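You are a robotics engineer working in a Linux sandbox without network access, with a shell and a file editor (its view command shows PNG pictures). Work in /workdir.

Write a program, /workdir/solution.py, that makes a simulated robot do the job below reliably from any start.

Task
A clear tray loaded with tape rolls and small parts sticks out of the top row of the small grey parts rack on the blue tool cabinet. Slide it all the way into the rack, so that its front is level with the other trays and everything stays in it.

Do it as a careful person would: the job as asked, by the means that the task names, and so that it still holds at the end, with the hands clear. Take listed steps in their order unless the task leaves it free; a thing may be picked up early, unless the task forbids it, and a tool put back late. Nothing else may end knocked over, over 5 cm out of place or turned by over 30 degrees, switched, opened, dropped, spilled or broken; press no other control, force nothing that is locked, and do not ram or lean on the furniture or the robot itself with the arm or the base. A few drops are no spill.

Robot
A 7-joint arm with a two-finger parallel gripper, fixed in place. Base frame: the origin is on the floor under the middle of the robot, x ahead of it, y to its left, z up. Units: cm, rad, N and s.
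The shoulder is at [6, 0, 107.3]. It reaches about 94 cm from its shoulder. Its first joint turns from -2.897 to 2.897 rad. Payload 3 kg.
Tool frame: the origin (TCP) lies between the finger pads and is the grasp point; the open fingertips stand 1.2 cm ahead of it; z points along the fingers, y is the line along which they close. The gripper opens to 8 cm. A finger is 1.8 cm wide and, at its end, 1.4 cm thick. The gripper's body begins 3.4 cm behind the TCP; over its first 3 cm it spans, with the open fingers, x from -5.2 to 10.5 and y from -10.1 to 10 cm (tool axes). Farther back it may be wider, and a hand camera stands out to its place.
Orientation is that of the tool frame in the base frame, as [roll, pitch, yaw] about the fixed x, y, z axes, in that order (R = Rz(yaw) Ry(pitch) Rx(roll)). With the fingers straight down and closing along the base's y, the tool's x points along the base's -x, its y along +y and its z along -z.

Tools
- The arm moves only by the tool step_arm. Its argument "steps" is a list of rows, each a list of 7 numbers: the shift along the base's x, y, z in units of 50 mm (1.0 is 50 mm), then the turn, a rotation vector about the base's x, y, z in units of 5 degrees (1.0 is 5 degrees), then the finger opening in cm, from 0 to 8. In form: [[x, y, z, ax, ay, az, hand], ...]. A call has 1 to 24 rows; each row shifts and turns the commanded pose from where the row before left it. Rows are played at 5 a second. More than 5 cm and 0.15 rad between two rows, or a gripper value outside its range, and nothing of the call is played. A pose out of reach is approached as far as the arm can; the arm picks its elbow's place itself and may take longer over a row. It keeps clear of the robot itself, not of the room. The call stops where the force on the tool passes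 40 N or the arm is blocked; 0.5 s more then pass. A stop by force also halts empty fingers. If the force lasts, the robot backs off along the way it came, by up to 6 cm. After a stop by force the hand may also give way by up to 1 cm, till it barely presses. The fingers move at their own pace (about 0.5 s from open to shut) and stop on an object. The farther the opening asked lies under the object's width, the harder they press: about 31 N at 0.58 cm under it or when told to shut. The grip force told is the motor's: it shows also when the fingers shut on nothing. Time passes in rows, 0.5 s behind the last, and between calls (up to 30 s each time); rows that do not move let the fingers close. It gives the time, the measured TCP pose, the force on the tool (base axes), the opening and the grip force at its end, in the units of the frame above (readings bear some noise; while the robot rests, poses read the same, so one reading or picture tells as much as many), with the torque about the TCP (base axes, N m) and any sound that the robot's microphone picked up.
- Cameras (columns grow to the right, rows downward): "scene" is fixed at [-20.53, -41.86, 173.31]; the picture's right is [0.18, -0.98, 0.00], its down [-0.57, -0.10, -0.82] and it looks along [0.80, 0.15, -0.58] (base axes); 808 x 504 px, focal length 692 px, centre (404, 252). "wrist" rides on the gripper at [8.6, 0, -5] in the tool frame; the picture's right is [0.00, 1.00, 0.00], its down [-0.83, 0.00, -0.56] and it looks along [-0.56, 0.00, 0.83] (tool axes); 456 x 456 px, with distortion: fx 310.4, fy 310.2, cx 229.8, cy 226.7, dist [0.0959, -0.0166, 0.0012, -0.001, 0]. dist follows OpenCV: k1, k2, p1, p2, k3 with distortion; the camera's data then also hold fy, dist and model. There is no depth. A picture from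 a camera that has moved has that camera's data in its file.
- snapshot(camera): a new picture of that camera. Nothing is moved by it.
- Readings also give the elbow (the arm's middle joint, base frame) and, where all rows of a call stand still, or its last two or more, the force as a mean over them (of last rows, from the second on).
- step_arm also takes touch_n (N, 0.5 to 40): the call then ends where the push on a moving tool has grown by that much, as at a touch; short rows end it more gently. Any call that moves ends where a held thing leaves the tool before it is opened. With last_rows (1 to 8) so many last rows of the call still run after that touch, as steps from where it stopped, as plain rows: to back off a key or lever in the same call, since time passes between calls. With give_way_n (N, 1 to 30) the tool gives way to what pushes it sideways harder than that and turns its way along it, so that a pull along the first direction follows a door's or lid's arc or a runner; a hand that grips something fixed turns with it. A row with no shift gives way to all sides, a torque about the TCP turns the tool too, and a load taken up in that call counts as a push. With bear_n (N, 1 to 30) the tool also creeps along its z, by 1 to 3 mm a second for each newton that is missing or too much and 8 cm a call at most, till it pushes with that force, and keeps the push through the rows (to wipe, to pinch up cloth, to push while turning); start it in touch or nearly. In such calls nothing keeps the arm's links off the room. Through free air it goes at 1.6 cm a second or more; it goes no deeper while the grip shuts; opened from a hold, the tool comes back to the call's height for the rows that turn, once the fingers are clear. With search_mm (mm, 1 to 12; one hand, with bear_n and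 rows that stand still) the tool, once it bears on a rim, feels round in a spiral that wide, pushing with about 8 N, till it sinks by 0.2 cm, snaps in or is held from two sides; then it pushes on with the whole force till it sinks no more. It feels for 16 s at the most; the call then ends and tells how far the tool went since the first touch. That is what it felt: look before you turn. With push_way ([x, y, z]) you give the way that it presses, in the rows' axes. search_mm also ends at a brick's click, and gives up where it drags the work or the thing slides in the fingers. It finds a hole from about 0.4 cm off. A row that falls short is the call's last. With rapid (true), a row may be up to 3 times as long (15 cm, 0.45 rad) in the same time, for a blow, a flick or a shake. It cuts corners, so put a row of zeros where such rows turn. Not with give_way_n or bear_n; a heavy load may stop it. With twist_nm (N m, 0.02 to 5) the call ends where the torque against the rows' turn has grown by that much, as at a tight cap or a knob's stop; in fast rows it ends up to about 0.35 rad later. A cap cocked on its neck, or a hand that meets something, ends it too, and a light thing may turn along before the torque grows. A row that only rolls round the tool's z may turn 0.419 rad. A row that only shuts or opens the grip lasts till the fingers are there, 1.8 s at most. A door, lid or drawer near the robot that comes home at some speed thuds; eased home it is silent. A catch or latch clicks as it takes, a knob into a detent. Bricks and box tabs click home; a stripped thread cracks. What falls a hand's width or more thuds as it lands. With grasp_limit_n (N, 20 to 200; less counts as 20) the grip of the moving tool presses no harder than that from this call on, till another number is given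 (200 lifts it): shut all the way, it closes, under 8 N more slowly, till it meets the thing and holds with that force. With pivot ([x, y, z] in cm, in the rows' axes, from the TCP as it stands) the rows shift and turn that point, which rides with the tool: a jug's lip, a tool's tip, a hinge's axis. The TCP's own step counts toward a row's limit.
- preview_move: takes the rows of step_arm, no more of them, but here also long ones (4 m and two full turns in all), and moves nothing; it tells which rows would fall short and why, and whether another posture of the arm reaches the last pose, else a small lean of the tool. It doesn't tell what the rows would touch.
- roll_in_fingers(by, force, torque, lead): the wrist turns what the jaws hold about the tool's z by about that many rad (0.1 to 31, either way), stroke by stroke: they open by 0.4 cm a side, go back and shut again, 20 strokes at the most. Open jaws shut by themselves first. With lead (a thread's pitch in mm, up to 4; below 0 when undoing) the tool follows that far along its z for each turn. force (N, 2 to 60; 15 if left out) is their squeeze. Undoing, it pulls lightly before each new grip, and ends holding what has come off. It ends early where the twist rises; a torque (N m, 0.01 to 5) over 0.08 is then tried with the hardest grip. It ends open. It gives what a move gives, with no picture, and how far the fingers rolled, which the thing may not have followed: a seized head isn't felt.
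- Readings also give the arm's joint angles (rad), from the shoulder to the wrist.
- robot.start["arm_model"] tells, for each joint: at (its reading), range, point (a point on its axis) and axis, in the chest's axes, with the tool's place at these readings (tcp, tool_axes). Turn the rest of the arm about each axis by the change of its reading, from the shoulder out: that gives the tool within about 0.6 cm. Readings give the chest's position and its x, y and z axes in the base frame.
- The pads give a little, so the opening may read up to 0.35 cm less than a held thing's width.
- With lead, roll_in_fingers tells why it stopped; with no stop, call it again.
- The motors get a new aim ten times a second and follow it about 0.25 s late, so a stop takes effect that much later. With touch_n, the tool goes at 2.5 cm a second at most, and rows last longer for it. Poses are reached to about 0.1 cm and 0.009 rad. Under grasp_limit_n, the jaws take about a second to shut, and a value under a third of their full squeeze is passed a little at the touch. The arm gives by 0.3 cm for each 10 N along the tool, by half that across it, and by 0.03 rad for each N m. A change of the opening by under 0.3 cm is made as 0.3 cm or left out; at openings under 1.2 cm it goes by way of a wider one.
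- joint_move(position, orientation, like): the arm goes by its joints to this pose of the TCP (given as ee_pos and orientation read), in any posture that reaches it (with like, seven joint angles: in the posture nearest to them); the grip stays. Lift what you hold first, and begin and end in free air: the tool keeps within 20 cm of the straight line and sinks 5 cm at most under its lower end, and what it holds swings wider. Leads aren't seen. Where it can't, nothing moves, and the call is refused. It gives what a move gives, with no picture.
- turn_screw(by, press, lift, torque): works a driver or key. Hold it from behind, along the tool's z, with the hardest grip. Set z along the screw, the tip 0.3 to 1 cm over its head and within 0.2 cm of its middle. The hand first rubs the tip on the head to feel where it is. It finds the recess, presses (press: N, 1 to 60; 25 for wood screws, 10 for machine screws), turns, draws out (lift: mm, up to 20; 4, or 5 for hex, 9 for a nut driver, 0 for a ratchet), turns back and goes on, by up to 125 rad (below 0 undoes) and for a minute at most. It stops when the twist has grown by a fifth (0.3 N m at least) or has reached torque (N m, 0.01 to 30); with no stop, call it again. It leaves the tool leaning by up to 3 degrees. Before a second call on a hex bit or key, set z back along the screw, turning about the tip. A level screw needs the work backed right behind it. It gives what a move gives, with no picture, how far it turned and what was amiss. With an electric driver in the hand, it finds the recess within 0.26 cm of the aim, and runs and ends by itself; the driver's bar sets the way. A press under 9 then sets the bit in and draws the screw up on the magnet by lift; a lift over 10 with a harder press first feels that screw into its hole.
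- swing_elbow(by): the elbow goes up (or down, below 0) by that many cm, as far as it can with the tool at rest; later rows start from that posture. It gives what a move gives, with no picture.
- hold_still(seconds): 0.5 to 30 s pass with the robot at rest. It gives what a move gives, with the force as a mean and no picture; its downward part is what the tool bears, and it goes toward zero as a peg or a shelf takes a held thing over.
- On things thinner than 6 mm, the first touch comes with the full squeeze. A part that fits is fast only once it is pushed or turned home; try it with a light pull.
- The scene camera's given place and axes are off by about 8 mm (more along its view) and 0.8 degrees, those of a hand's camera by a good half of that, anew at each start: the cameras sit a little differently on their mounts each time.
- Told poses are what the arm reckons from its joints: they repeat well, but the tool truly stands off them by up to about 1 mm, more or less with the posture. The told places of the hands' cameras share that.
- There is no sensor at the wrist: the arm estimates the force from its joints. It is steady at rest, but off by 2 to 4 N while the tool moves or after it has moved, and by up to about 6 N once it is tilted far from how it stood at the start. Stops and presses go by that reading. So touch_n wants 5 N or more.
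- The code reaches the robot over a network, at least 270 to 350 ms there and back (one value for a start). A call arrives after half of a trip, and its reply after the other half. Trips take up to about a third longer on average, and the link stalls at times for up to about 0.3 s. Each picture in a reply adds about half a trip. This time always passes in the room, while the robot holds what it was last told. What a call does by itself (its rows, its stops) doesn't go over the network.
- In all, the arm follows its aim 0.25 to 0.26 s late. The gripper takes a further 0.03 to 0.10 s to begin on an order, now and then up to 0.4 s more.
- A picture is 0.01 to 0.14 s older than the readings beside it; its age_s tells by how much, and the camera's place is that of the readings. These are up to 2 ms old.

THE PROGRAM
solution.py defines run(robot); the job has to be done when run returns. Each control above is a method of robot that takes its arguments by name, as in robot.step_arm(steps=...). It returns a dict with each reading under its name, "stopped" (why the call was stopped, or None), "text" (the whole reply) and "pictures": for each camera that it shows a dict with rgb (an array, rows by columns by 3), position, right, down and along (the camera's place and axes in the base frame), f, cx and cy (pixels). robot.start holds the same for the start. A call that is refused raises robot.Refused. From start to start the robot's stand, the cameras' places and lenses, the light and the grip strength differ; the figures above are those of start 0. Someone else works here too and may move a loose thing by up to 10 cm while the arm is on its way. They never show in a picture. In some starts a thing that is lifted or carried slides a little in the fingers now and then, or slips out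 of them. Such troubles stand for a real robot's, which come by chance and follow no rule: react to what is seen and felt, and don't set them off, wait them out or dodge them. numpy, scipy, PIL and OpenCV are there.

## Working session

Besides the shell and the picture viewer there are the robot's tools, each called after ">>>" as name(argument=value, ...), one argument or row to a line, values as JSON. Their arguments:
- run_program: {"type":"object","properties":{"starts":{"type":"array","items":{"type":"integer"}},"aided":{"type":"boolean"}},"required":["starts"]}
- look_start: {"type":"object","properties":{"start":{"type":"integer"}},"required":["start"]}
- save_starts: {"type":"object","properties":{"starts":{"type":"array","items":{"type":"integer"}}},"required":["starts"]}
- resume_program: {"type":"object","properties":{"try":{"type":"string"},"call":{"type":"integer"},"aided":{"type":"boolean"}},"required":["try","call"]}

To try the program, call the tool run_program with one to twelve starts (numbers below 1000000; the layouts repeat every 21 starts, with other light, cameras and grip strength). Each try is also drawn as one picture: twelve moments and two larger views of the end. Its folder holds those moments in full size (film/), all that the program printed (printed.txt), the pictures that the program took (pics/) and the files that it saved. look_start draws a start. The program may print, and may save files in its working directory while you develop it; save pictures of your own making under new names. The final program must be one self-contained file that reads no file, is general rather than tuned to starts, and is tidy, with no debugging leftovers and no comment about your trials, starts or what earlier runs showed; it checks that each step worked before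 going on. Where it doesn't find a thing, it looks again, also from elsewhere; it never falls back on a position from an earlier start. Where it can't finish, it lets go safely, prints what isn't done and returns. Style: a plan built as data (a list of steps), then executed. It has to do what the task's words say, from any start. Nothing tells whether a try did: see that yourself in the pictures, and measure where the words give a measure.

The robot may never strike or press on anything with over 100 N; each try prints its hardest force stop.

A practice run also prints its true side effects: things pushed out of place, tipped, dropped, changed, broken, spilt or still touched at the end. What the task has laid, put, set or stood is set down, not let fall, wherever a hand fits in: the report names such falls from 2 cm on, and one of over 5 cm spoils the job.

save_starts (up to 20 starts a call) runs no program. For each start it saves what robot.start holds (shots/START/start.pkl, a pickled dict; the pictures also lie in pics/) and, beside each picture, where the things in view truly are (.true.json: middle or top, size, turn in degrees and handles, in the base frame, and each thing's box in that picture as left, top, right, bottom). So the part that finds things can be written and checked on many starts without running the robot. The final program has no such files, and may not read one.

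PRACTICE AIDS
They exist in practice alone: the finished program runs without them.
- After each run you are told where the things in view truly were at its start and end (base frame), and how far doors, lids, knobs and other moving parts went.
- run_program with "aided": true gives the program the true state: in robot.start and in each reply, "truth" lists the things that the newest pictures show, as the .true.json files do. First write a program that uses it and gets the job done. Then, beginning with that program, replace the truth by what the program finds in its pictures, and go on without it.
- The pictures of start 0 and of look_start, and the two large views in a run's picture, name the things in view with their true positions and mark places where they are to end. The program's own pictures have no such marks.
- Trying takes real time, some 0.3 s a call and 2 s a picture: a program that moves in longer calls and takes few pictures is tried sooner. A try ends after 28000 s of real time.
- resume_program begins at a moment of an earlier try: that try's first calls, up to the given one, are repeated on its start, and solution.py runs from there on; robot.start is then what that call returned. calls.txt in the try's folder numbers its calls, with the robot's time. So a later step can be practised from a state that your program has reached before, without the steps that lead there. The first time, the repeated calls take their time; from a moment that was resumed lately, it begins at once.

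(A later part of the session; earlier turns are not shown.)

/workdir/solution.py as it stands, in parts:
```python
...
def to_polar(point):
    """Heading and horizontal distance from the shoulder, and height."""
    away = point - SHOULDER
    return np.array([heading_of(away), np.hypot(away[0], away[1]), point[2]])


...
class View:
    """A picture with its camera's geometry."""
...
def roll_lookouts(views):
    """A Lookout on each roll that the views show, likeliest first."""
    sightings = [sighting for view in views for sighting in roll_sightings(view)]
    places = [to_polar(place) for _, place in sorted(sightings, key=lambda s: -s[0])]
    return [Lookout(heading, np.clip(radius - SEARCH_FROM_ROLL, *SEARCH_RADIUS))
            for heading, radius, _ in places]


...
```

```bash
cd /workdir && cmp solution.py dev/good.py && cat solution.py
```

```text
"""Slide the tray that sticks out of the parts rack all the way in.

The red tape roll tells which way to look. Pairs of wrist pictures then place
the trays' labels in space: those of the shut trays give the rack's front, and
the one standing out of the top row is on the tray to push. The shut fingertips
ease it home, and a last pair of pictures checks that it is level with the
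others and still loaded.

Lengths are in cm, angles in rad and forces in N, all in the base frame.
"""
from collections import namedtuple

import cv2
import numpy as np
from scipy.optimize import minimize
from scipy.spatial.transform import Rotation

# The robot.
UP = np.array([0.0, 0.0, 1.0])
SHOULDER = np.array([6.0, 0.0, 107.3])
CAMERA_IN_TOOL = np.array([8.6, 0.0, -5.0])
OPEN, SHUT = 8.0, 0.0
MAX_ROWS = 24
SHIFT_UNIT, TURN_UNIT = 5.0, np.radians(5)
ROW_SHIFT, ROW_TURN = 2.0, 0.07     # mean size of a row in free air

# The things.
ROLL_DIAMETER, ROLL_CORE, ROLL_HEIGHT = 5.7, 3.6, 1.6
LETTERING_WIDTH, LETTERING_HEIGHT = (1.5, 8.0), (0.35, 2.0)
TRAY_WIDTH, TRAY_HEIGHT, TRAY_DEPTH = 12.9, 9.7, 16.0

# Looking. A tilt is the fingers' lean from straight down.
BASELINE = 8.0                      # between the two pictures of a pair
SEARCH_RADIUS = (24.0, 38.0)        # the camera's distance from the shoulder
SEARCH_RISE = 29.0                  # its height over the shoulder
SEARCH_FROM_ROLL = 26.0
SEARCH_TILT = np.radians(24)
SEARCH_FAN = np.radians([0, -20, 20, -40, 40, -60, 60])
SEARCH_LOOKS = 12
SURVEY_TILT = np.radians(36)
SURVEY_FROM_TRAY, SURVEY_FROM_RACK = 18.0, 24.0
SURVEY_PLACES = ((0.0, 1.0, 4.5), (2.0, 4.0, 8.0), (1.0, -2.0, 2.0))    # back, aside, up
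LEVEL_WITHIN = 0.2

# Pushing.
PUSH_TILT = np.radians(45)
TIP_AHEAD, TIP_BELOW = 1.2, 0.2     # where the shut fingertips touch, from the TCP
STANDOFF = 3.5
SLIDE_ROW = 0.45
LAST_STRETCH = 1.7                  # crept, before and past the expected stop
PUSH_FORCES = (9.0, 13.0, 18.0)     # what ends the first push and any later ones
RETRIES = 4

# Where the camera stands to search, looking outward from the shoulder.
Lookout = namedtuple("Lookout", "heading radius")
# A label's middle, and the horizontal way into the face that bears it.
Label = namedtuple("Label", "middle inward")
# A tray's label, the way into the rack, how far the tray stands before the
# other fronts, and the side on which most of them lie (1 left, -1 right).
Tray = namedtuple("Tray", "label inward out side")
# A step of the plan, and the step to go back to if it doesn't work.
Step = namedtuple("Step", "name action redo")


class Unfinished(Exception):
    """A step didn't work."""


class OutOfReach(Unfinished):
    """The arm couldn't take a pose."""


# ---------------------------------------------------------------- geometry

def level(heading):
    """The horizontal unit vector with this heading."""
    return np.array([np.cos(heading), np.sin(heading), 0.0])


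def heading_of(vector):
    return float(np.arctan2(vector[1], vector[0]))


def left_of(direction):
    return np.cross(UP, direction)


def wrapped(angle):
    return (angle + np.pi) % (2 * np.pi) - np.pi


def to_polar(point):
    """Heading and horizontal distance from the shoulder, and height."""
    away = point - SHOULDER
    return np.array([heading_of(away), np.hypot(away[0], away[1]), point[2]])


def from_polar(heading, radius, height):
    return np.append((SHOULDER + radius * level(heading))[:2], height)


def tool_facing(direction, tilt):
    """The tool leaning toward a horizontal direction, its camera under the hand."""
    z = direction * np.sin(tilt) - UP * np.cos(tilt)
    y = left_of(direction)
    return Rotation.from_matrix(np.column_stack([np.cross(y, z), y, z]))


# ---------------------------------------------------------------- seeing

class View:
    """A picture with its camera's geometry."""

    def __init__(self, picture):
        self.rgb = np.asarray(picture["rgb"])
        self.grey = cv2.cvtColor(self.rgb, cv2.COLOR_RGB2GRAY).astype(np.float32)
        self.position = np.asarray(picture["position"], float)
        self.axes = np.array([picture[k] for k in ("right", "down", "along")], float)
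        self.focal = np.array([picture["f"], picture.get("fy", picture["f"])], float)
        self.centre = np.array([picture["cx"], picture["cy"]], float)
        self.dist = np.asarray(picture.get("dist", np.zeros(5)), float)

    def rays(self, pixels):
        """Directions through the pixels, of unit depth along the view."""
        flat = ((np.asarray(pixels, float) - self.centre) / self.focal).reshape(-1, 1, 2)
        flat = cv2.undistortPoints(flat, np.eye(3), self.dist).reshape(-1, 2)
        return np.column_stack([flat, np.ones(len(flat))]) @ self.axes

    def project(self, points):
        local = (points - self.position) @ self.axes.T
        depth = np.maximum(local[..., 2], 1e-3)
        x, y = (np.clip(local[..., i] / depth, -1.5, 1.5) for i in (0, 1))
        k1, k2, p1, p2, k3 = self.dist
        r2 = x * x + y * y
        radial = 1 + r2 * (k1 + r2 * (k2 + r2 * k3))
        u = x * radial + 2 * p1 * x * y + p2 * (r2 + 2 * x * x)
        v = y * radial + p1 * (r2 + 2 * y * y) + 2 * p2 * x * y
        return np.stack([u, v], axis=-1) * self.focal + self.centre


def box(rows, columns):
    return np.ones((rows, columns), np.uint8)


def pixels_of(mask):
    return np.argwhere(mask)[:, ::-1]


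def blobs(mask, least):
    """The pixels of each connected patch that has at least that many."""
    count, index, stats, _ = cv2.connectedComponentsWithStats(mask.astype(np.uint8))
    return [pixels_of(index == i) for i in range(1, count) if stats[i, cv2.CC_STAT_AREA] >= least]


def fill_hull(image, points, value):
    cv2.fillConvexPoly(image, cv2.convexHull(points.round().astype(np.int32)), value)


def redness(view):
    """How red each pixel is, from 0 to 1, with the light's colour taken out."""
    rgb = cv2.GaussianBlur(view.rgb.astype(np.float32), (0, 0), 1.0) + 8
    lit = view.grey >= np.percentile(view.grey, 25)
    cast = np.median((rgb / rgb.mean(axis=2, keepdims=True))[lit], axis=0)
    red, green, blue = np.moveaxis(rgb / cast, 2, 0)
    excess = (red - np.maximum(green, blue) - 1.5 * np.abs(green - blue)) / red
    return np.clip((excess - 0.05) / 0.2, 0, 1).astype(np.float32)


def roll_template(view, place):
    """The red of a roll that lies flat at this place, as the view would show it."""
    circle = np.array([level(a) for a in np.linspace(0, 2 * np.pi, 24, endpoint=False)])
    top, foot = place + UP * ROLL_HEIGHT / 2, place - UP * ROLL_HEIGHT / 2
    rims = np.vstack([top + circle * ROLL_DIAMETER / 2, foot + circle * ROLL_DIAMETER / 2])
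    outline = view.project(rims) - view.project(place)
    core = view.project(top + circle * ROLL_CORE / 2) - view.project(place)
    half = int(1.7 * np.abs(outline).max())
    template = np.zeros((2 * half + 1, 2 * half + 1), np.float32)
    fill_hull(template, outline + half, 1)
    fill_hull(template, core + half, 0)
    return template


def roll_sightings(view):
    """Score and rough place of each red ring within reach, placed by its size in the picture."""
    red = redness(view)
    margin = max(red.shape)
    padded = np.pad(red, margin)
    patches = cv2.morphologyEx((red > 0.5).astype(np.uint8), cv2.MORPH_CLOSE, box(15, 15))
    sightings = []
    for pixels in blobs(patches, 100):
        ray = view.rays(pixels.mean(axis=0))[0]
        low, high = pixels.min(axis=0), pixels.max(axis=0)
        fits = []
        for depth in view.focal[0] * ROLL_DIAMETER / np.geomspace(28, 100, 40):
            template = roll_template(view, view.position + depth * ray)
            half = len(template) // 2
            (u0, v0), (u1, v1) = low - half + margin, high + half + 1 + margin
            overlap, total = (cv2.matchTemplate(padded[v0:v1, u0:u1], kernel, cv2.TM_CCORR)
                              for kernel in (template, np.ones_like(template)))
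            # Stray red counts for more than missing red, as a label may hide part of the ring.
            _, score, _, at = cv2.minMaxLoc(overlap / (0.7 * total + 0.3 * template.sum()))
            fits.append((score, view.position + depth * view.rays(low + at)[0]))
        score, place = max(fits, key=lambda fit: fit[0])
        if score > 0.5 and 30 < to_polar(place)[1] < 90 and abs(place[2] - SHOULDER[2]) < 30:
            sightings.append((score, place))
    return sightings


def roll_lookouts(views):
    """A Lookout on each roll that the views show, likeliest first."""
    sightings = [sighting for view in views for sighting in roll_sightings(view)]
    places = [to_polar(place) for _, place in sorted(sightings, key=lambda s: -s[0])]
    return [Lookout(heading, np.clip(radius - SEARCH_FROM_ROLL, *SEARCH_RADIUS))
            for heading, radius, _ in places]


def lettering(view):
    """The pixels of each line of dark lettering: a dense run of upright strokes."""
    grey = cv2.GaussianBlur(view.grey, (0, 0), 0.5)
    paper = cv2.morphologyEx(grey, cv2.MORPH_CLOSE, box(1, 13))
    text = np.zeros(grey.shape, bool)
    for contrast, gap, core in ((0.18, 7, (3, 15)), (0.3, 9, (2, 13)), (0.4, 15, (4, 25))):
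        strokes = (paper - grey > np.maximum(contrast * paper, 10)).astype(np.uint8)
        lines = cv2.morphologyEx(strokes, cv2.MORPH_CLOSE, box(1, gap))
        for pixels in blobs(cv2.morphologyEx(lines, cv2.MORPH_OPEN, box(*core)), 50):
            spread, ways = np.linalg.eigh(np.cov(pixels.T))
            thick, long = np.sqrt(12 * np.abs(spread))
            lying = abs(ways[0, 1]) > 0.8
            if lying and 3 <= thick <= 30 and 2 * thick <= long <= 14 * thick:
                text[pixels[:, 1], pixels[:, 0]] = True
    return blobs(text, 50)


def on_planes(view, rays, middle_ray, depths, heading):
    """Where the rays meet upright planes through the points at these depths on the middle ray."""
    normal = level(heading)
    scale = np.reshape(depths, (-1, 1)) * (middle_ray @ normal) / np.maximum(rays @ normal, 0.05)
    return view.position + scale[..., None] * rays


def place_label(pixels, first, second):
    """Width and Label of a line of lettering, by matching it in a second view, or None."""
    mask = np.zeros(first.grey.shape, np.uint8)
    mask[pixels[:, 1], pixels[:, 0]] = 1
    patch = pixels_of(cv2.dilate(mask, box(5, 5)))
    patch = patch[::1 + len(patch) // 700]
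    sample = cv2.GaussianBlur(first.grey, (0, 0), 0.8)[patch[:, 1], patch[:, 0]]
    sample = (sample - sample.mean()) / (sample.std() + 1e-6)
    other = cv2.GaussianBlur(second.grey, (0, 0), 0.8)
    rays, middle_ray = first.rays(patch), first.rays(pixels.mean(axis=0))[0]

    def likeness(depths, heading, lift=0.0):
        there = second.project(on_planes(first, rays, middle_ray, depths, heading)) + [0, lift]
        seen = cv2.remap(other, there.astype(np.float32), None, cv2.INTER_LINEAR)
        return (seen * sample).mean(axis=1) / (seen.std(axis=1) + 0.5)

    depths = 1 / np.linspace(1 / 75, 1 / 10, 220)
    headings = heading_of(first.axes[2]) + np.radians(np.arange(-36, 37, 12))
    scores = np.array([likeness(depths, heading) for heading in headings])
    h, d = np.unravel_index(scores.argmax(), scores.shape)
    guess = np.array([depths[d], headings[h], 0.0])
    simplex = np.vstack([guess, guess + np.diag([0.2, 0.08, 0.4])])
    best = minimize(lambda p: -likeness(*p)[0], guess, method="Nelder-Mead",
                    options={"initial_simplex": simplex, "xatol": 0.005, "fatol": 1e-4})
    depth, heading, lift = best.x
    points = on_planes(first, first.rays(pixels), middle_ray, depth, heading)[0]
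    width = np.sqrt(12) * (points @ left_of(level(heading))).std()
    height = np.sqrt(12) * points[:, 2].std()
    if (-best.fun > 0.8 and abs(lift) < 2.5
            and LETTERING_WIDTH[0] < width < LETTERING_WIDTH[1]
            and LETTERING_HEIGHT[0] < height < LETTERING_HEIGHT[1]):
        return width, Label(points.mean(axis=0), level(heading))
    return None


def labels_in(pair):
    """The labels that a pair of views shows, each from its fullest sighting."""
    sightings = [place_label(pixels, first, second)
                 for first, second in (pair, pair[::-1]) for pixels in lettering(first)]
    labels = []
    for _, label in sorted(filter(None, sightings), key=lambda s: -s[0]):
        if all(np.linalg.norm(label.middle - known.middle) > 4 for known in labels):
            labels.append(label)
    return labels


def measure_tray(label, labels, least):
    """The top-row tray with this label, against a plane of at least so many others, or None."""
    others = np.array([other.middle - label.middle for other in labels if other is not label])
    if len(others) < least:
        return None
    heading = heading_of(np.median([other.inward for other in labels], axis=0))
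    for tolerance in (2.0, 0.7):
        depths = others @ level(heading)
        alike = np.abs(depths[:, None] - depths) < tolerance
        members = others[alike[alike.sum(axis=1).argmax()]]
        across, height = members @ left_of(level(heading)), members[:, 2]
        # The plane may turn and lean a little; with few labels it is held near square.
        terms = np.column_stack([np.ones(len(members)), across, height])
        out, turn, _ = np.linalg.solve(terms.T @ terms + np.diag([0, 10, 10]),
                                       terms.T @ (members @ level(heading)))
        heading -= np.arctan(turn)
    columns = across / TRAY_WIDTH
    in_column = np.median(np.abs(columns - columns.round())) < 0.2
    in_top_row = abs(height.max()) < TRAY_HEIGHT / 4
    faces_inward = label.inward @ level(heading) > np.cos(np.radians(20))
    if (len(members) >= least and in_column and in_top_row and faces_inward
            and -1 < out < TRAY_DEPTH):
        return Tray(label.middle, level(heading), float(out), 1 if across.mean() >= 0 else -1)
    return None


def top_row(pair, least=3):
    labels = labels_in(pair)
    return list(filter(None, (measure_tray(label, labels, least) for label in labels)))


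def holds_roll(pair, tray):
    """Whether the red roll shows through the tray, under its label."""
    corners = np.array([tray.label + deep * tray.inward + aside * left_of(tray.inward) - low * UP
                        for deep in (0, 0.8 * TRAY_DEPTH)
                        for aside in (-0.4 * TRAY_WIDTH, 0.4 * TRAY_WIDTH)
                        for low in (0.3 * TRAY_HEIGHT, 0.75 * TRAY_HEIGHT)])
    for view in pair:
        window = np.zeros(view.grey.shape, np.uint8)
        fill_hull(window, view.project(corners), 1)
        if (redness(view) * window).sum() > 100:
            return True
    return False


def loaded_tray(pair, least=3):
    """The top-row tray that stands out farthest or, if none does, the one with the roll."""
    trays = top_row(pair, least)
    standing_out = [tray for tray in trays if tray.out > 1.5]
    candidates = standing_out or [tray for tray in trays if holds_roll(pair, tray)]
    return max(candidates, key=lambda tray: tray.out, default=None)


def same_tray(pair, known):
    """The known tray as the pair shows it, however far in it is by now, or None."""
    for tray in top_row(pair):
        shift = tray.label - known.label
        if abs(shift @ left_of(known.inward)) < TRAY_WIDTH / 3 and abs(shift[2]) < TRAY_HEIGHT / 4:
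            return tray
    return None


# ---------------------------------------------------------------- moving

class Arm:
    """The robot, moved by poses instead of rows."""

    def __init__(self, robot):
        self.robot = robot
        self.reading = robot.start

    @property
    def position(self):
        return np.array(self.reading["ee_pos"], float)

    @property
    def rotation(self):
        return Rotation.from_euler("xyz", self.reading["orientation"])

    def play(self, rows, **options):
        """Play rows of (shift, turn, opening); tell whether something stopped them."""
        steps = [[*map(float, shift / SHIFT_UNIT), *map(float, turn / TURN_UNIT), opening]
                 for shift, turn, opening in rows]
        for i in range(0, len(steps), MAX_ROWS):
            self.reading = self.robot.step_arm(steps=steps[i:i + MAX_ROWS], **options)
            if self.reading["stopped"]:
                return True
            if "out of reach" in self.reading["text"]:
                break
        return False

    def is_at(self, position, rotation):
        return (np.linalg.norm(self.position - position) < 0.5
                and (rotation * self.rotation.inv()).magnitude() < 0.04)

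    def go(self, position, rotation, opening):
        """Go through free air on an arc round the shoulder, easing in and out."""
        for _ in range(3):
            begin = to_polar(self.position)
            change = to_polar(position) - begin
            change[0] = wrapped(change[0])
            turn = (rotation * self.rotation.inv()).as_rotvec()
            length = np.linalg.norm(change * [max(begin[1], begin[1] + change[1]), 1, 1])
            count = int(np.ceil(max(4, length / ROW_SHIFT, np.linalg.norm(turn) / ROW_TURN)))
            t = np.linspace(0, 1, count + 1)
            shares = (t + 3 * t ** 2 - 2 * t ** 3) / 2
            path = np.array([from_polar(*(begin + share * change)) for share in shares])
            rows = [(shift, turn * share, opening)
                    for shift, share in zip(np.diff(path, axis=0), np.diff(shares))]
            if self.play(rows + [(np.zeros(3), np.zeros(3), opening)] * 2):
                raise Unfinished(f"the arm was {self.reading['stopped']}")
            if self.is_at(position, rotation):
                return
        raise OutOfReach("the arm can't reach that place")

    def slide(self, position, row, **options):
        """Go straight, fingers shut, in rows up to that long; tell whether something stopped it."""
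        way = position - self.position
        count = max(1, int(np.ceil(np.linalg.norm(way) / row)))
        return self.play([(way / count, np.zeros(3), SHUT)] * count, **options)

    def swing_to(self, heading, height):
        """Turn round the shoulder to face that way, neither drawing in nor sinking."""
        _, radius, now = to_polar(self.position)
        facing = heading_of(self.rotation.apply([0, 1, 0])) - np.pi / 2
        rotation = Rotation.from_rotvec(UP * wrapped(heading - facing)) * self.rotation
        self.go(from_polar(heading, radius, max(now, height)), rotation, OPEN)

    def snapshot(self, camera):
        return View(self.robot.snapshot(camera=camera)["pictures"][camera])

    def look_from(self, places, direction, tilt):
        """Wrist views from these places of the camera."""
        rotation = tool_facing(direction, tilt)
        views = []
        for place in places:
            self.go(place - rotation.apply(CAMERA_IN_TOOL), rotation, OPEN)
            views.append(self.snapshot("wrist"))
        return views


# ---------------------------------------------------------------- the job

class Job:
    """The steps of the job, and what they have learnt."""

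    def __init__(self, robot):
        self.arm = Arm(robot)
        self.lookouts = roll_lookouts([View(p) for p in robot.start["pictures"].values()])
        ahead = self.lookouts[0].heading if self.lookouts else to_polar(self.arm.position)[0]
        self.lookouts += [Lookout(ahead + turn, radius)
                          for radius in (SEARCH_RADIUS[0], np.mean(SEARCH_RADIUS))
                          for turn in SEARCH_FAN]
        self.tried = []
        self.tray = None
        self.roll_before = self.roll_now = False
        self.pushes = 0
        self.at_tray = False

    def next_lookout(self):
        """The best lookout that isn't next to one already used."""
        for lookout in self.lookouts:
            place = from_polar(*lookout, SHOULDER[2] + SEARCH_RISE)
            if all(np.linalg.norm(place - old) > 2.5 for old in self.tried):
                self.tried.append(place)
                return place, lookout.heading
        raise Unfinished("no tray was seen in any direction")

    def find_tray(self):
        for _ in range(SEARCH_LOOKS):
            place, heading = self.next_lookout()
            aside = left_of(level(heading)) * BASELINE / 2
            try:
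                self.arm.swing_to(heading, place[2])
                pair = self.arm.look_from([place - aside, place + aside], level(heading), SEARCH_TILT)
            except OutOfReach:
                continue
            tray = loaded_tray(pair, least=2)
            if tray:
                self.tray = tray
                return
            self.lookouts = roll_lookouts(pair + [self.arm.snapshot("scene")]) + self.lookouts
        raise Unfinished("no tray was seen")

    def survey(self):
        """Measure the tray from straight ahead; from other places if it isn't made out."""
        known = self.tray
        distance = max(SURVEY_FROM_TRAY, SURVEY_FROM_RACK - known.out)
        toward_middle = known.side * left_of(known.inward)
        for back, aside, up in SURVEY_PLACES:
            near = known.label - (distance + back) * known.inward + aside * toward_middle + up * UP
            places = [near + BASELINE * toward_middle, near]
            try:
                pair = self.arm.look_from(places, known.inward, SURVEY_TILT)
            except OutOfReach:
                continue
            tray = same_tray(pair, known) if self.pushes else loaded_tray(pair)
            if tray:
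                self.tray = tray
                self.roll_now = holds_roll(pair, tray)
                self.roll_before = self.roll_before or self.roll_now
                return
        raise Unfinished("the tray's front wasn't made out")

    def tcp_for(self, travel):
        """The TCP's place with the fingertips that far past the tray's label, as last seen."""
        return self.tray.label + (travel - TIP_AHEAD) * self.tray.inward + TIP_BELOW * UP

    def line_up(self):
        self.arm.go(self.tcp_for(-STANDOFF), tool_facing(self.tray.inward, PUSH_TILT), SHUT)
        if self.arm.reading["finger_gap"] > 0.5:
            raise Unfinished("the fingers didn't shut")

    def push_home(self):
        """Slide the tray in, creeping over the last stretch until its stop is felt."""
        force = PUSH_FORCES[min(self.pushes, len(PUSH_FORCES) - 1)]
        self.pushes += 1
        self.at_tray = True
        tray = self.tray
        felt = (self.arm.slide(self.tcp_for(tray.out - LAST_STRETCH), SLIDE_ROW, touch_n=force)
                or self.arm.slide(self.tcp_for(tray.out + LAST_STRETCH),
                                  2 * LAST_STRETCH / (MAX_ROWS - 2), touch_n=force))
        travel = float(np.clip((self.arm.position - self.tcp_for(0)) @ tray.inward, 0, tray.out))
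        self.tray = tray._replace(label=tray.label + travel * tray.inward, out=tray.out - travel)
        if not felt:
            raise Unfinished("the tray's stop wasn't felt")
        if self.tray.out > LAST_STRETCH:
            raise Unfinished("the push met resistance before the tray was in")

    def draw_back(self):
        if self.at_tray:
            clear = self.arm.position - (STANDOFF + 1) * self.tray.inward
            self.arm.slide(clear, ROW_SHIFT / 2)
            if np.linalg.norm(self.arm.position - clear) > 1:
                raise Unfinished("the hand didn't come clear of the tray")
            self.at_tray = False

    def check_level(self):
        self.survey()
        if self.tray.out > LEVEL_WITHIN:
            raise Unfinished(f"the tray still stands {self.tray.out:.1f} cm out")

    def check_load(self):
        if self.roll_before and not self.roll_now:
            raise Unfinished("the tape roll no longer shows in the tray")


def make_plan(job):
    return [
        Step("find the tray", job.find_tray, redo=None),
        Step("measure the tray", job.survey, redo="find the tray"),
        Step("line up the fingertips", job.line_up, redo="measure the tray"),
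        Step("push the tray home", job.push_home, redo="measure the tray"),
        Step("draw the hand back", job.draw_back, redo="draw the hand back"),
        Step("check that the tray is level", job.check_level, redo="measure the tray"),
        Step("check that it is still loaded", job.check_load, redo=None),
    ]


def execute(plan, let_go, failures):
    """Run the steps in order, going back after a failure; return those left undone."""
    names = [step.name for step in plan]
    index, retries = 0, RETRIES
    while index < len(plan):
        step = plan[index]
        try:
            step.action()
            print(f"Done: {step.name}.")
            index += 1
        except failures as failure:
            print(f"Failed to {step.name}: {failure}.")
            try:
                let_go()
            except failures as trouble:
                print(f"Failed to let go: {trouble}.")
                break
            if step.redo is None or retries == 0:
                break
            index, retries = names.index(step.redo), retries - 1
    return names[index:]


def run(robot):
    job = Job(robot)
    undone = execute(make_plan(job), job.draw_back, (Unfinished, robot.Refused))
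    if undone:
        print(f"Not done: {'; '.join(undone)}.")
    else:
        print(f"The tray is in, {abs(job.tray.out):.2f} cm from the plane of the other fronts.")
```

```bash
cd /workdir && ls; ls dev shots runs; cat dev/t2.py
```

```text
dev
pics
runs
shots
solution.py
start0
dev:
a.png
b.png
collect.py
geo.py
good.py
m0.png
m1.png
m2.png
m3.png
m4.png
mont.py
o1
o2
o3
sum.py
t1.py
t2.py
t3.py
tab.py
w.png
z.png

runs:
002_start20
003_start1
004_start0
004_start10
004_start12
004_start13
004_start16
004_start17
004_start2
004_start20
004_start5
004_start7
005_start13
005_start15
005_start3
005_start4
005_start7
005_start8

shots:
0
1
10
11
12
13
14
15
16
17
18
19
2
21
22
25
28
3
4
42
43
46
49
5
500
501
502
503
504
505
506
507
6
63
64
67
7
70
8
9
import sys; sys.path.insert(0,'.')
import pickle, numpy as np, cv2, time, json, solution as S
np.set_printoptions(precision=1,suppress=True,linewidth=200)
ims=[]
for s in range(20):
    d=pickle.load(open(f'shots/{s}/start.pkl','rb'))
    T=[t for t in json.load(open(f'shots/{s}/pics/000_scene.true.json'))['things'] if t['name'].startswith('top right')][0]
    a=np.array(T['axis']);a/=np.linalg.norm(a); l=np.cross(S.UP,-a); p=np.array(T['handles'][0])-4.5*a+1.85*l-3.6*S.UP
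    t0=time.time()
    print(s,*[[(round(sc,2),g-p) for sc,g in S.roll_sightings(S.View(d['pictures'][c]))] for c in ('scene','wrist')],'%.1fs'%(time.time()-t0))
    v=S.View(d['pictures']['scene']); u=v.project(p).astype(int); r=np.pad(S.redness(v),80); im=np.pad(v.rgb,((80,80),(80,80),(0,0)))
    ims.append(np.vstack([im[u[1]:u[1]+160,u[0]:u[0]+160,::-1],np.repeat((r[u[1]:u[1]+160,u[0]:u[0]+160]*255).astype(np.uint8)[...,None],3,2)]))
cv2.imwrite('dev/a.png',np.vstack([np.hstack(ims[:10]),np.hstack(ims[10:])]))
```

```bash
cd /workdir && cat > dev/t4.py <<'E'
import sys; sys.path.insert(0,'.')
import pickle, numpy as np, cv2, time, json, solution as S
np.set_printoptions(precision=1,suppress=True,linewidth=200)
for s in [21,22,25,28,42,43,46,49,63,64,67,70,*range(500,508)]:
    d=pickle.load(open(f'shots/{s}/start.pkl','rb'))
    things=json.load(open(f'shots/{s}/pics/000_scene.true.json'))['things']
    T=[t for t in things if t['name'].startswith('top right')][0]
    a=np.array(T['axis']);a/=np.linalg.norm(a); l=np.cross(S.UP,-a); p=np.array(T['handles'][0])-4.5*a+1.85*l-3.6*S.UP
    lo=S.roll_lookouts([S.View(q) for q in d['pictures'].values()])
    w=d['pictures']['wrist']; sc=d['pictures']['scene']
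    print(s,s%21,'true',np.round(np.degrees(S.to_polar(p)[0])),np.round(S.to_polar(p)[1]),'look',[(round(np.degrees(x.heading)),round(x.radius)) for x in lo],'ee',np.array(d['ee_pos']),w.get('model'),sc.get('model'),w['rgb'].shape,round(w['f']), np.round(w.get('dist'),3).tolist())
E
python3 dev/t4.py
```

```text
21 0 true -55.0 51.0 look [(-53, 26), (-61, 38)] ee [ 41.7 -24.7 137.2] radial None (456, 456, 3) 310 [0.096, -0.017, 0.001, -0.001, 0.0]
22 1 true 85.0 50.0 look [(85, 24), (88, 26), (41, 38)] ee [  5.9  37.7 136.1] radial None (456, 456, 3) 310 [0.096, -0.017, 0.001, -0.001, 0.0]
25 4 true 85.0 50.0 look [(84, 24), (30, 38), (35, 35)] ee [ 39.8  27.  141.2] radial None (456, 456, 3) 310 [0.096, -0.017, 0.001, -0.001, 0.0]
28 7 true 85.0 50.0 look [(84, 25), (85, 25), (28, 38), (42, 38)] ee [  7.3  32.8 144.5] radial None (456, 456, 3) 310 [0.096, -0.017, 0.001, -0.001, 0.0]
42 0 true -55.0 51.0 look [(-55, 25), (-56, 26)] ee [ 34.4 -22.4 144.4] radial None (456, 456, 3) 310 [0.096, -0.017, 0.001, -0.001, 0.0]
43 1 true 85.0 50.0 look [(87, 25), (85, 24), (44, 38), (58, 38)] ee [  8.8  40.1 137.7] radial None (456, 456, 3) 310 [0.096, -0.017, 0.001, -0.001, 0.0]
46 4 true 85.0 50.0 look [(84, 24), (89, 26), (45, 38)] ee [  8.8  37.1 143.9] radial None (456, 456, 3) 310 [0.096, -0.017, 0.001, -0.001, 0.0]
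49 7 true 85.0 50.0 look [(86, 24), (37, 38)] ee [ 23.6  30.8 144.7] radial None (456, 456, 3) 310 [0.096, -0.017, 0.001, -0.001, 0.0]
63 0 true -55.0 51.0 look [(-55, 26), (-54, 26)] ee [ 18.4 -36.7 142.4] radial None (456, 456, 3) 310 [0.096, -0.017, 0.001, -0.001, 0.0]
64 1 true 85.0 50.0 look [(85, 24), (92, 28), (48, 38)] ee [ 13.4  43.7 135.5] radial None (456, 456, 3) 310 [0.096, -0.017, 0.001, -0.001, 0.0]
67 4 true 85.0 50.0 look [(84, 24), (43, 38)] ee [ 22.8  41.8 139.6] radial None (456, 456, 3) 310 [0.096, -0.017, 0.001, -0.001, 0.0]
70 7 true 85.0 50.0 look [(85, 24), (31, 38), (15, 38), (37, 38)] ee [ 26.7  31.2 144.3] radial None (456, 456, 3) 310 [0.096, -0.017, 0.001, -0.001, 0.0]
500 17 true -61.0 52.0 look [(-59, 26), (-61, 28)] ee [ 33.7 -30.1 142.4] radial None (456, 456, 3) 310 [0.096, -0.017, 0.001, -0.001, 0.0]
501 18 true -61.0 52.0 look [(-62, 27), (-59, 27), (-85, 37)] ee [ -4.2 -47.3 136.8] radial None (456, 456, 3) 310 [0.096, -0.017, 0.001, -0.001, 0.0]
502 19 true -61.0 52.0 look [(-59, 25)] ee [ 39.9 -19.7 139.3] radial None (456, 456, 3) 310 [0.096, -0.017, 0.001, -0.001, 0.0]
503 20 true 49.0 61.0 look [(47, 36), (0, 38), (-20, 32)] ee [ 40.   22.2 138.8] radial None (456, 456, 3) 310 [0.096, -0.017, 0.001, -0.001, 0.0]
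504 0 true -55.0 51.0 look [(-56, 26), (-56, 26)] ee [ 27.3 -34.1 143.1] radial None (456, 456, 3) 310 [0.096, -0.017, 0.001, -0.001, 0.0]
505 1 true 85.0 50.0 look [(82, 24), (85, 24), (31, 38), (44, 38), (57, 38)] ee [ 15.4  38.1 139.5] radial None (456, 456, 3) 310 [0.096, -0.017, 0.001, -0.001, 0.0]
506 2 true 49.0 61.0 look [(48, 37), (11, 28), (-7, 38)] ee [ 38.7   5.6 138.6] radial None (456, 456, 3) 310 [0.096, -0.017, 0.001, -0.001, 0.0]
507 3 true -55.0 51.0 look [(-54, 27), (-56, 26)] ee [ 26.7 -34.8 141.3] radial None (456, 456, 3) 310 [0.096, -0.017, 0.001, -0.001, 0.0]
```

>>> run_program(
  starts=[1008,1009,1010,1011,1012,1013,1014,1015,1016,1017,1018,1019],
)

```text
start 1008: the program ran to its end; ended at 41 s after 18 calls; force stops 0; side effects: none; picture: runs/007_start1008/film.png
truly, at the start (base frame, cm): top right parts cabinet drawer middle [36.5, -46.3, 119.2], slid to 12.0 (shut 0.0, open 12.5); string nut middle [61.6, -34.8, 116.8], turned -125.0 degrees; top left parts cabinet drawer middle [63.3, -36.5, 119.2], slid to 0.0 (shut 0.0, open 12.5); string nut middle [59.4, -37.4, 116.8], turned -137.0 degrees; string nut middle [67.0, -35.4, 116.8], turned -134.0 degrees; top middle parts cabinet drawer middle [54.1, -45.6, 119.2], slid to 0.0 (shut 0.0, open 12.5); insulating tape middle [35.1, -42.2, 117.5], turned -135.0 degrees; strap button middle [39.5, -44.4, 117.2], turned -140.0 degrees; control knob middle [41.9, -46.7, 117.2], turned -135.0 degrees; middle left parts cabinet drawer middle [63.3, -36.5, 109.5], slid to 0.0 (shut 0.0, open 12.5); strap button middle [36.3, -46.1, 117.2], turned -124.0 degrees; control knob middle [39.4, -49.2, 117.2], turned -135.0 degrees; insulating tape middle [31.1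, -45.4, 117.6], turned -135.0 degrees; middle middle parts cabinet drawer middle [54.1, -45.6, 109.5], slid to 0.0 (shut 0.0, open 12.5); strap button middle [34.0, -48.6, 117.2], turned -134.0 degrees; string pack middle [42.9, -18.6, 98.0], turned -126.0 degrees
truly, at the end (base frame, cm): top right parts cabinet drawer middle [45.0, -54.7, 119.2], slid to -0.0 (shut 0.0, open 12.5); insulating tape middle [39.5, -53.8, 117.6], turned -135.0 degrees; insulating tape middle [43.5, -50.6, 117.5], turned -135.0 degrees; strap button middle [47.9, -52.9, 117.2], turned -140.0 degrees; top middle parts cabinet drawer middle [54.1, -45.6, 119.2], slid to 0.0 (shut 0.0, open 12.5); control knob middle [47.8, -57.6, 117.2], turned -135.0 degrees; control knob middle [50.3, -55.1, 117.2], turned -135.0 degrees; control knob middle [45.3, -60.1, 117.2], turned -135.0 degrees; middle right parts cabinet drawer middle [45.0, -54.7, 109.5], slid to 0.0 (shut 0.0, open 12.5); bridge saddle middle [41.3, -55.9, 107.1], turned -135.0 degrees; middle middle parts cabinet drawer middle [54.1, -45.6, 109.5], slid to 0.0 (shut 0.0, open 12.5); bridge saddle middle [45.7, -55.5, 107.1], turned -146.0 degrees; polishing cloth middle [31.2, -37.1, 96.1], its own corners [[30.7, -22.7, 96.2], [17.1, -37.0, 96.1], [31.4, -50.8, 96.1], [45.0, -36.5, 96.2]], 100% lying open; top left parts cabinet drawer middle [63.3, -36.5, 119.2], slid to 0.0 (shut 0.0, open 12.5); bottom right parts cabinet drawer middle [45.0, -54.7, 99.8], slid to 0.0 (shut 0.0, open 12.5); fret wire middle [45.3, -50.3, 97.3], turned -122.0 degrees
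truly, parts that move: top right parts cabinet drawer slides from 0 (shut) to 125 (open) mm: 120 at the start, -0 to 120 on the way, -0 at the end; top left parts cabinet drawer slides from 0 (shut) to 125 (open) mm: 0 at the start, 0 to 0 on the way, 0 at the end; top middle parts cabinet drawer slides from 0 (shut) to 125 (open) mm: 0 at the start, 0 to 0 on the way, 0 at the end; middle left parts cabinet drawer slides from 0 (shut) to 125 (open) mm: 0 at the start, 0 to 0 on the way, 0 at the end; middle middle parts cabinet drawer slides from 0 (shut) to 125 (open) mm: 0 at the start, 0 to 0 on the way, 0 at the end; middle right parts cabinet drawer slides from 0 (shut) to 125 (open) mm: 0 at the start, 0 to 0 on the way, 0 at the end; bottom right parts cabinet drawer slides from 0 (shut) to 125 (open) mm: 0 at the start, 0 to 0 on the way, 0 at the end
Done: find the tray.
Done: measure the tray.
Done: line up the fingertips.
Done: push the tray home.
Done: draw the hand back.
Done: check that the tray is level.
Done: check that it is still loaded.
The tray is in, 0.01 cm from the plane of the other fronts.

start 1009: the program ran to its end; ended at 44 s after 18 calls; force stops 0; side effects: none; picture: runs/007_start1009/film.png
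truly, at the start (base frame, cm): top right parts cabinet drawer middle [11.9, 53.5, 119.2], slid to 12.0 (shut 0.0, open 12.5); top middle parts cabinet drawer middle [-1.0, 65.5, 119.2], slid to 0.0 (shut 0.0, open 12.5); strap button middle [8.5, 54.3, 117.2], turned -5.0 degrees; control knob middle [8.4, 57.7, 117.2], turned 0.0 degrees; insulating tape middle [10.1, 49.7, 117.5], turned 0.0 degrees; top left parts cabinet drawer middle [-13.9, 65.5, 119.2], slid to 0.0 (shut 0.0, open 12.5); strap button middle [11.9, 53.2, 117.2], turned 11.0 degrees; control knob middle [11.9, 57.7, 117.2], turned 0.0 degrees; insulating tape middle [15.1, 49.1, 117.6], turned 0.0 degrees; strap button middle [15.3, 53.5, 117.2], turned 1.0 degrees; control knob middle [15.4, 57.7, 117.2], turned 0.0 degrees; middle middle parts cabinet drawer middle [-1.0, 65.5, 109.5], slid to 0.0 (shut 0.0, open 12.5); middle left parts cabinet drawer middle [-13.9, 65.5, 109.5], slid to 0.0 (shut 0.0, open 12.5); middle right parts cabinet drawer middle [11.9, 65.5, 109.5], slid to 0.0 (shut 0.0, open 12.5); bottom middle parts cabinet drawer middle [-1.0, 65.5, 99.8], slid to 0.0 (shut 0.0, open 12.5); bottom left parts cabinet drawer middle [-13.9, 65.5, 99.8], slid to 0.0 (shut 0.0, open 12.5)
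truly, at the end (base frame, cm): top right parts cabinet drawer middle [11.9, 65.5, 119.2], slid to -0.0 (shut 0.0, open 12.5); insulating tape middle [15.1, 60.8, 117.6], turned 0.0 degrees; insulating tape middle [10.1, 61.3, 117.5], turned 0.0 degrees; strap button middle [8.5, 66.1, 117.2], turned -5.0 degrees; top middle parts cabinet drawer middle [-1.0, 65.5, 119.2], slid to 0.0 (shut 0.0, open 12.5); control knob middle [11.9, 69.4, 117.2], turned 0.0 degrees; control knob middle [8.4, 69.4, 117.2], turned 0.0 degrees; control knob middle [15.4, 69.4, 117.2], turned 0.0 degrees; middle right parts cabinet drawer middle [11.9, 65.5, 109.5], slid to 0.0 (shut 0.0, open 12.5); bridge saddle middle [15.3, 63.7, 107.1], turned 0.0 degrees; bridge saddle middle [11.9, 66.6, 107.1], turned -11.0 degrees; middle middle parts cabinet drawer middle [-1.0, 65.5, 109.5], slid to 0.0 (shut 0.0, open 12.5); polishing cloth middle [9.2, 43.3, 96.1], its own corners [[-0.6, 32.8, 96.2], [19.1, 33.2, 96.1], [18.7, 53.1, 96.1], [-1.0, 52.6, 96.2]], 100% lying open; top left parts cabinet drawer middle [-13.9, 65.5, 119.2], slid to 0.0 (shut 0.0, open 12.5); bottom right parts cabinet drawer middle [11.9, 65.5, 99.8], slid to 0.0 (shut 0.0, open 12.5); fret wire middle [8.5, 62.6, 97.3], turned 13.0 degrees
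truly, parts that move: top right parts cabinet drawer slides from 0 (shut) to 125 (open) mm: 120 at the start, -0 to 120 on the way, -0 at the end; top middle parts cabinet drawer slides from 0 (shut) to 125 (open) mm: 0 at the start, 0 to 0 on the way, 0 at the end; top left parts cabinet drawer slides from 0 (shut) to 125 (open) mm: 0 at the start, 0 to 0 on the way, 0 at the end; middle middle parts cabinet drawer slides from 0 (shut) to 125 (open) mm: 0 at the start, 0 to 0 on the way, 0 at the end; middle left parts cabinet drawer slides from 0 (shut) to 125 (open) mm: 0 at the start, 0 to 0 on the way, 0 at the end; middle right parts cabinet drawer slides from 0 (shut) to 125 (open) mm: 0 at the start, 0 to 0 on the way, 0 at the end; bottom middle parts cabinet drawer slides from 0 (shut) to 125 (open) mm: 0 at the start, 0 to 0 on the way, 0 at the end; bottom left parts cabinet drawer slides from 0 (shut) to 125 (open) mm: 0 at the start, 0 to 0 on the way, 0 at the end
Done: find the tray.
Done: measure the tray.
Done: line up the fingertips.
Done: push the tray home.
Done: draw the hand back.
Done: check that the tray is level.
Done: check that it is still loaded.
The tray is in, 0.07 cm from the plane of the other fronts.

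start 1010: the program ran to its end; ended at 57 s after 26 calls; force stops 0; side effects: none; picture: runs/007_start1010/film.png
truly, at the start (base frame, cm): top right parts cabinet drawer middle [49.8, 47.1, 119.2], slid to 12.0 (shut 0.0, open 12.5); kitchen scale tare button middle [56.5, 17.6, 97.9], slid to -0.0 (shut 0.0, open 0.2); insulating tape middle [48.9, 41.7, 117.6], turned -45.0 degrees; strap button middle [52.2, 44.7, 117.2], turned -44.0 degrees
truly, at the end (base frame, cm): top right parts cabinet drawer middle [58.2, 55.5, 119.2], slid to 0.06 (shut 0.0, open 12.5); insulating tape middle [57.2, 50.0, 117.6], turned -45.0 degrees; insulating tape middle [54.0, 54.0, 117.5], turned -45.0 degrees; strap button middle [56.3, 58.4, 117.2], turned -50.0 degrees; top middle parts cabinet drawer middle [49.1, 64.7, 119.2], slid to 0.0 (shut 0.0, open 12.5); control knob middle [61.0, 58.3, 117.2], turned -45.0 degrees; control knob middle [58.5, 60.8, 117.2], turned -45.0 degrees; control knob middle [63.5, 55.9, 117.2], turned -45.0 degrees; middle right parts cabinet drawer middle [58.3, 55.6, 109.5], slid to 0.0 (shut 0.0, open 12.5); bridge saddle middle [59.4, 51.9, 107.1], turned -45.0 degrees; middle middle parts cabinet drawer middle [49.1, 64.7, 109.5], slid to 0.0 (shut 0.0, open 12.5); bridge saddle middle [59.0, 56.3, 107.1], turned -56.0 degrees; polishing cloth middle [40.6, 41.8, 96.1], its own corners [[26.3, 41.3, 96.2], [40.5, 27.7, 96.1], [54.3, 42.0, 96.1], [40.0, 55.6, 96.2]], 100% lying open; bottom right parts cabinet drawer middle [58.3, 55.6, 99.8], slid to 0.0 (shut 0.0, open 12.5); fret wire middle [53.8, 55.9, 97.3], turned -32.0 degrees; fret wire middle [58.8, 51.3, 97.3], turned -53.0 degrees
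truly, parts that move: top right parts cabinet drawer slides from 0 (shut) to 125 (open) mm: 120 at the start, -0 to 120 on the way, 0.6 at the end; kitchen scale tare button slides from 0 (shut) to 2 (open) mm: -0 at the start, -0 to -0 on the way, -0 at the end; top middle parts cabinet drawer slides from 0 (shut) to 125 (open) mm: 0 at the start, 0 to 0 on the way, 0 at the end; middle right parts cabinet drawer slides from 0 (shut) to 125 (open) mm: 0 at the start, 0 to 0 on the way, 0 at the end; middle middle parts cabinet drawer slides from 0 (shut) to 125 (open) mm: 0 at the start, 0 to 0 on the way, 0 at the end; top left parts cabinet drawer slides from 0 (shut) to 125 (open) mm: 0 at the start, 0 to 0 on the way, 0 at the end; bottom right parts cabinet drawer slides from 0 (shut) to 125 (open) mm: 0 at the start, 0 to 0 on the way, 0 at the end; middle left parts cabinet drawer slides from 0 (shut) to 125 (open) mm: 0 at the start, 0 to 0 on the way, 0 at the end
Done: find the tray.
Done: measure the tray.
Done: line up the fingertips.
Failed to push the tray home: the push met resistance before the tray was in.
Done: measure the tray.
Done: line up the fingertips.
Done: push the tray home.
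Done: draw the hand back.
Done: check that the tray is level.
Done: check that it is still loaded.
The tray is in, 0.04 cm from the plane of the other fronts.

start 1011: the program ran to its end; ended at 40 s after 18 calls; force stops 0; side effects: none; picture: runs/007_start1011/film.png
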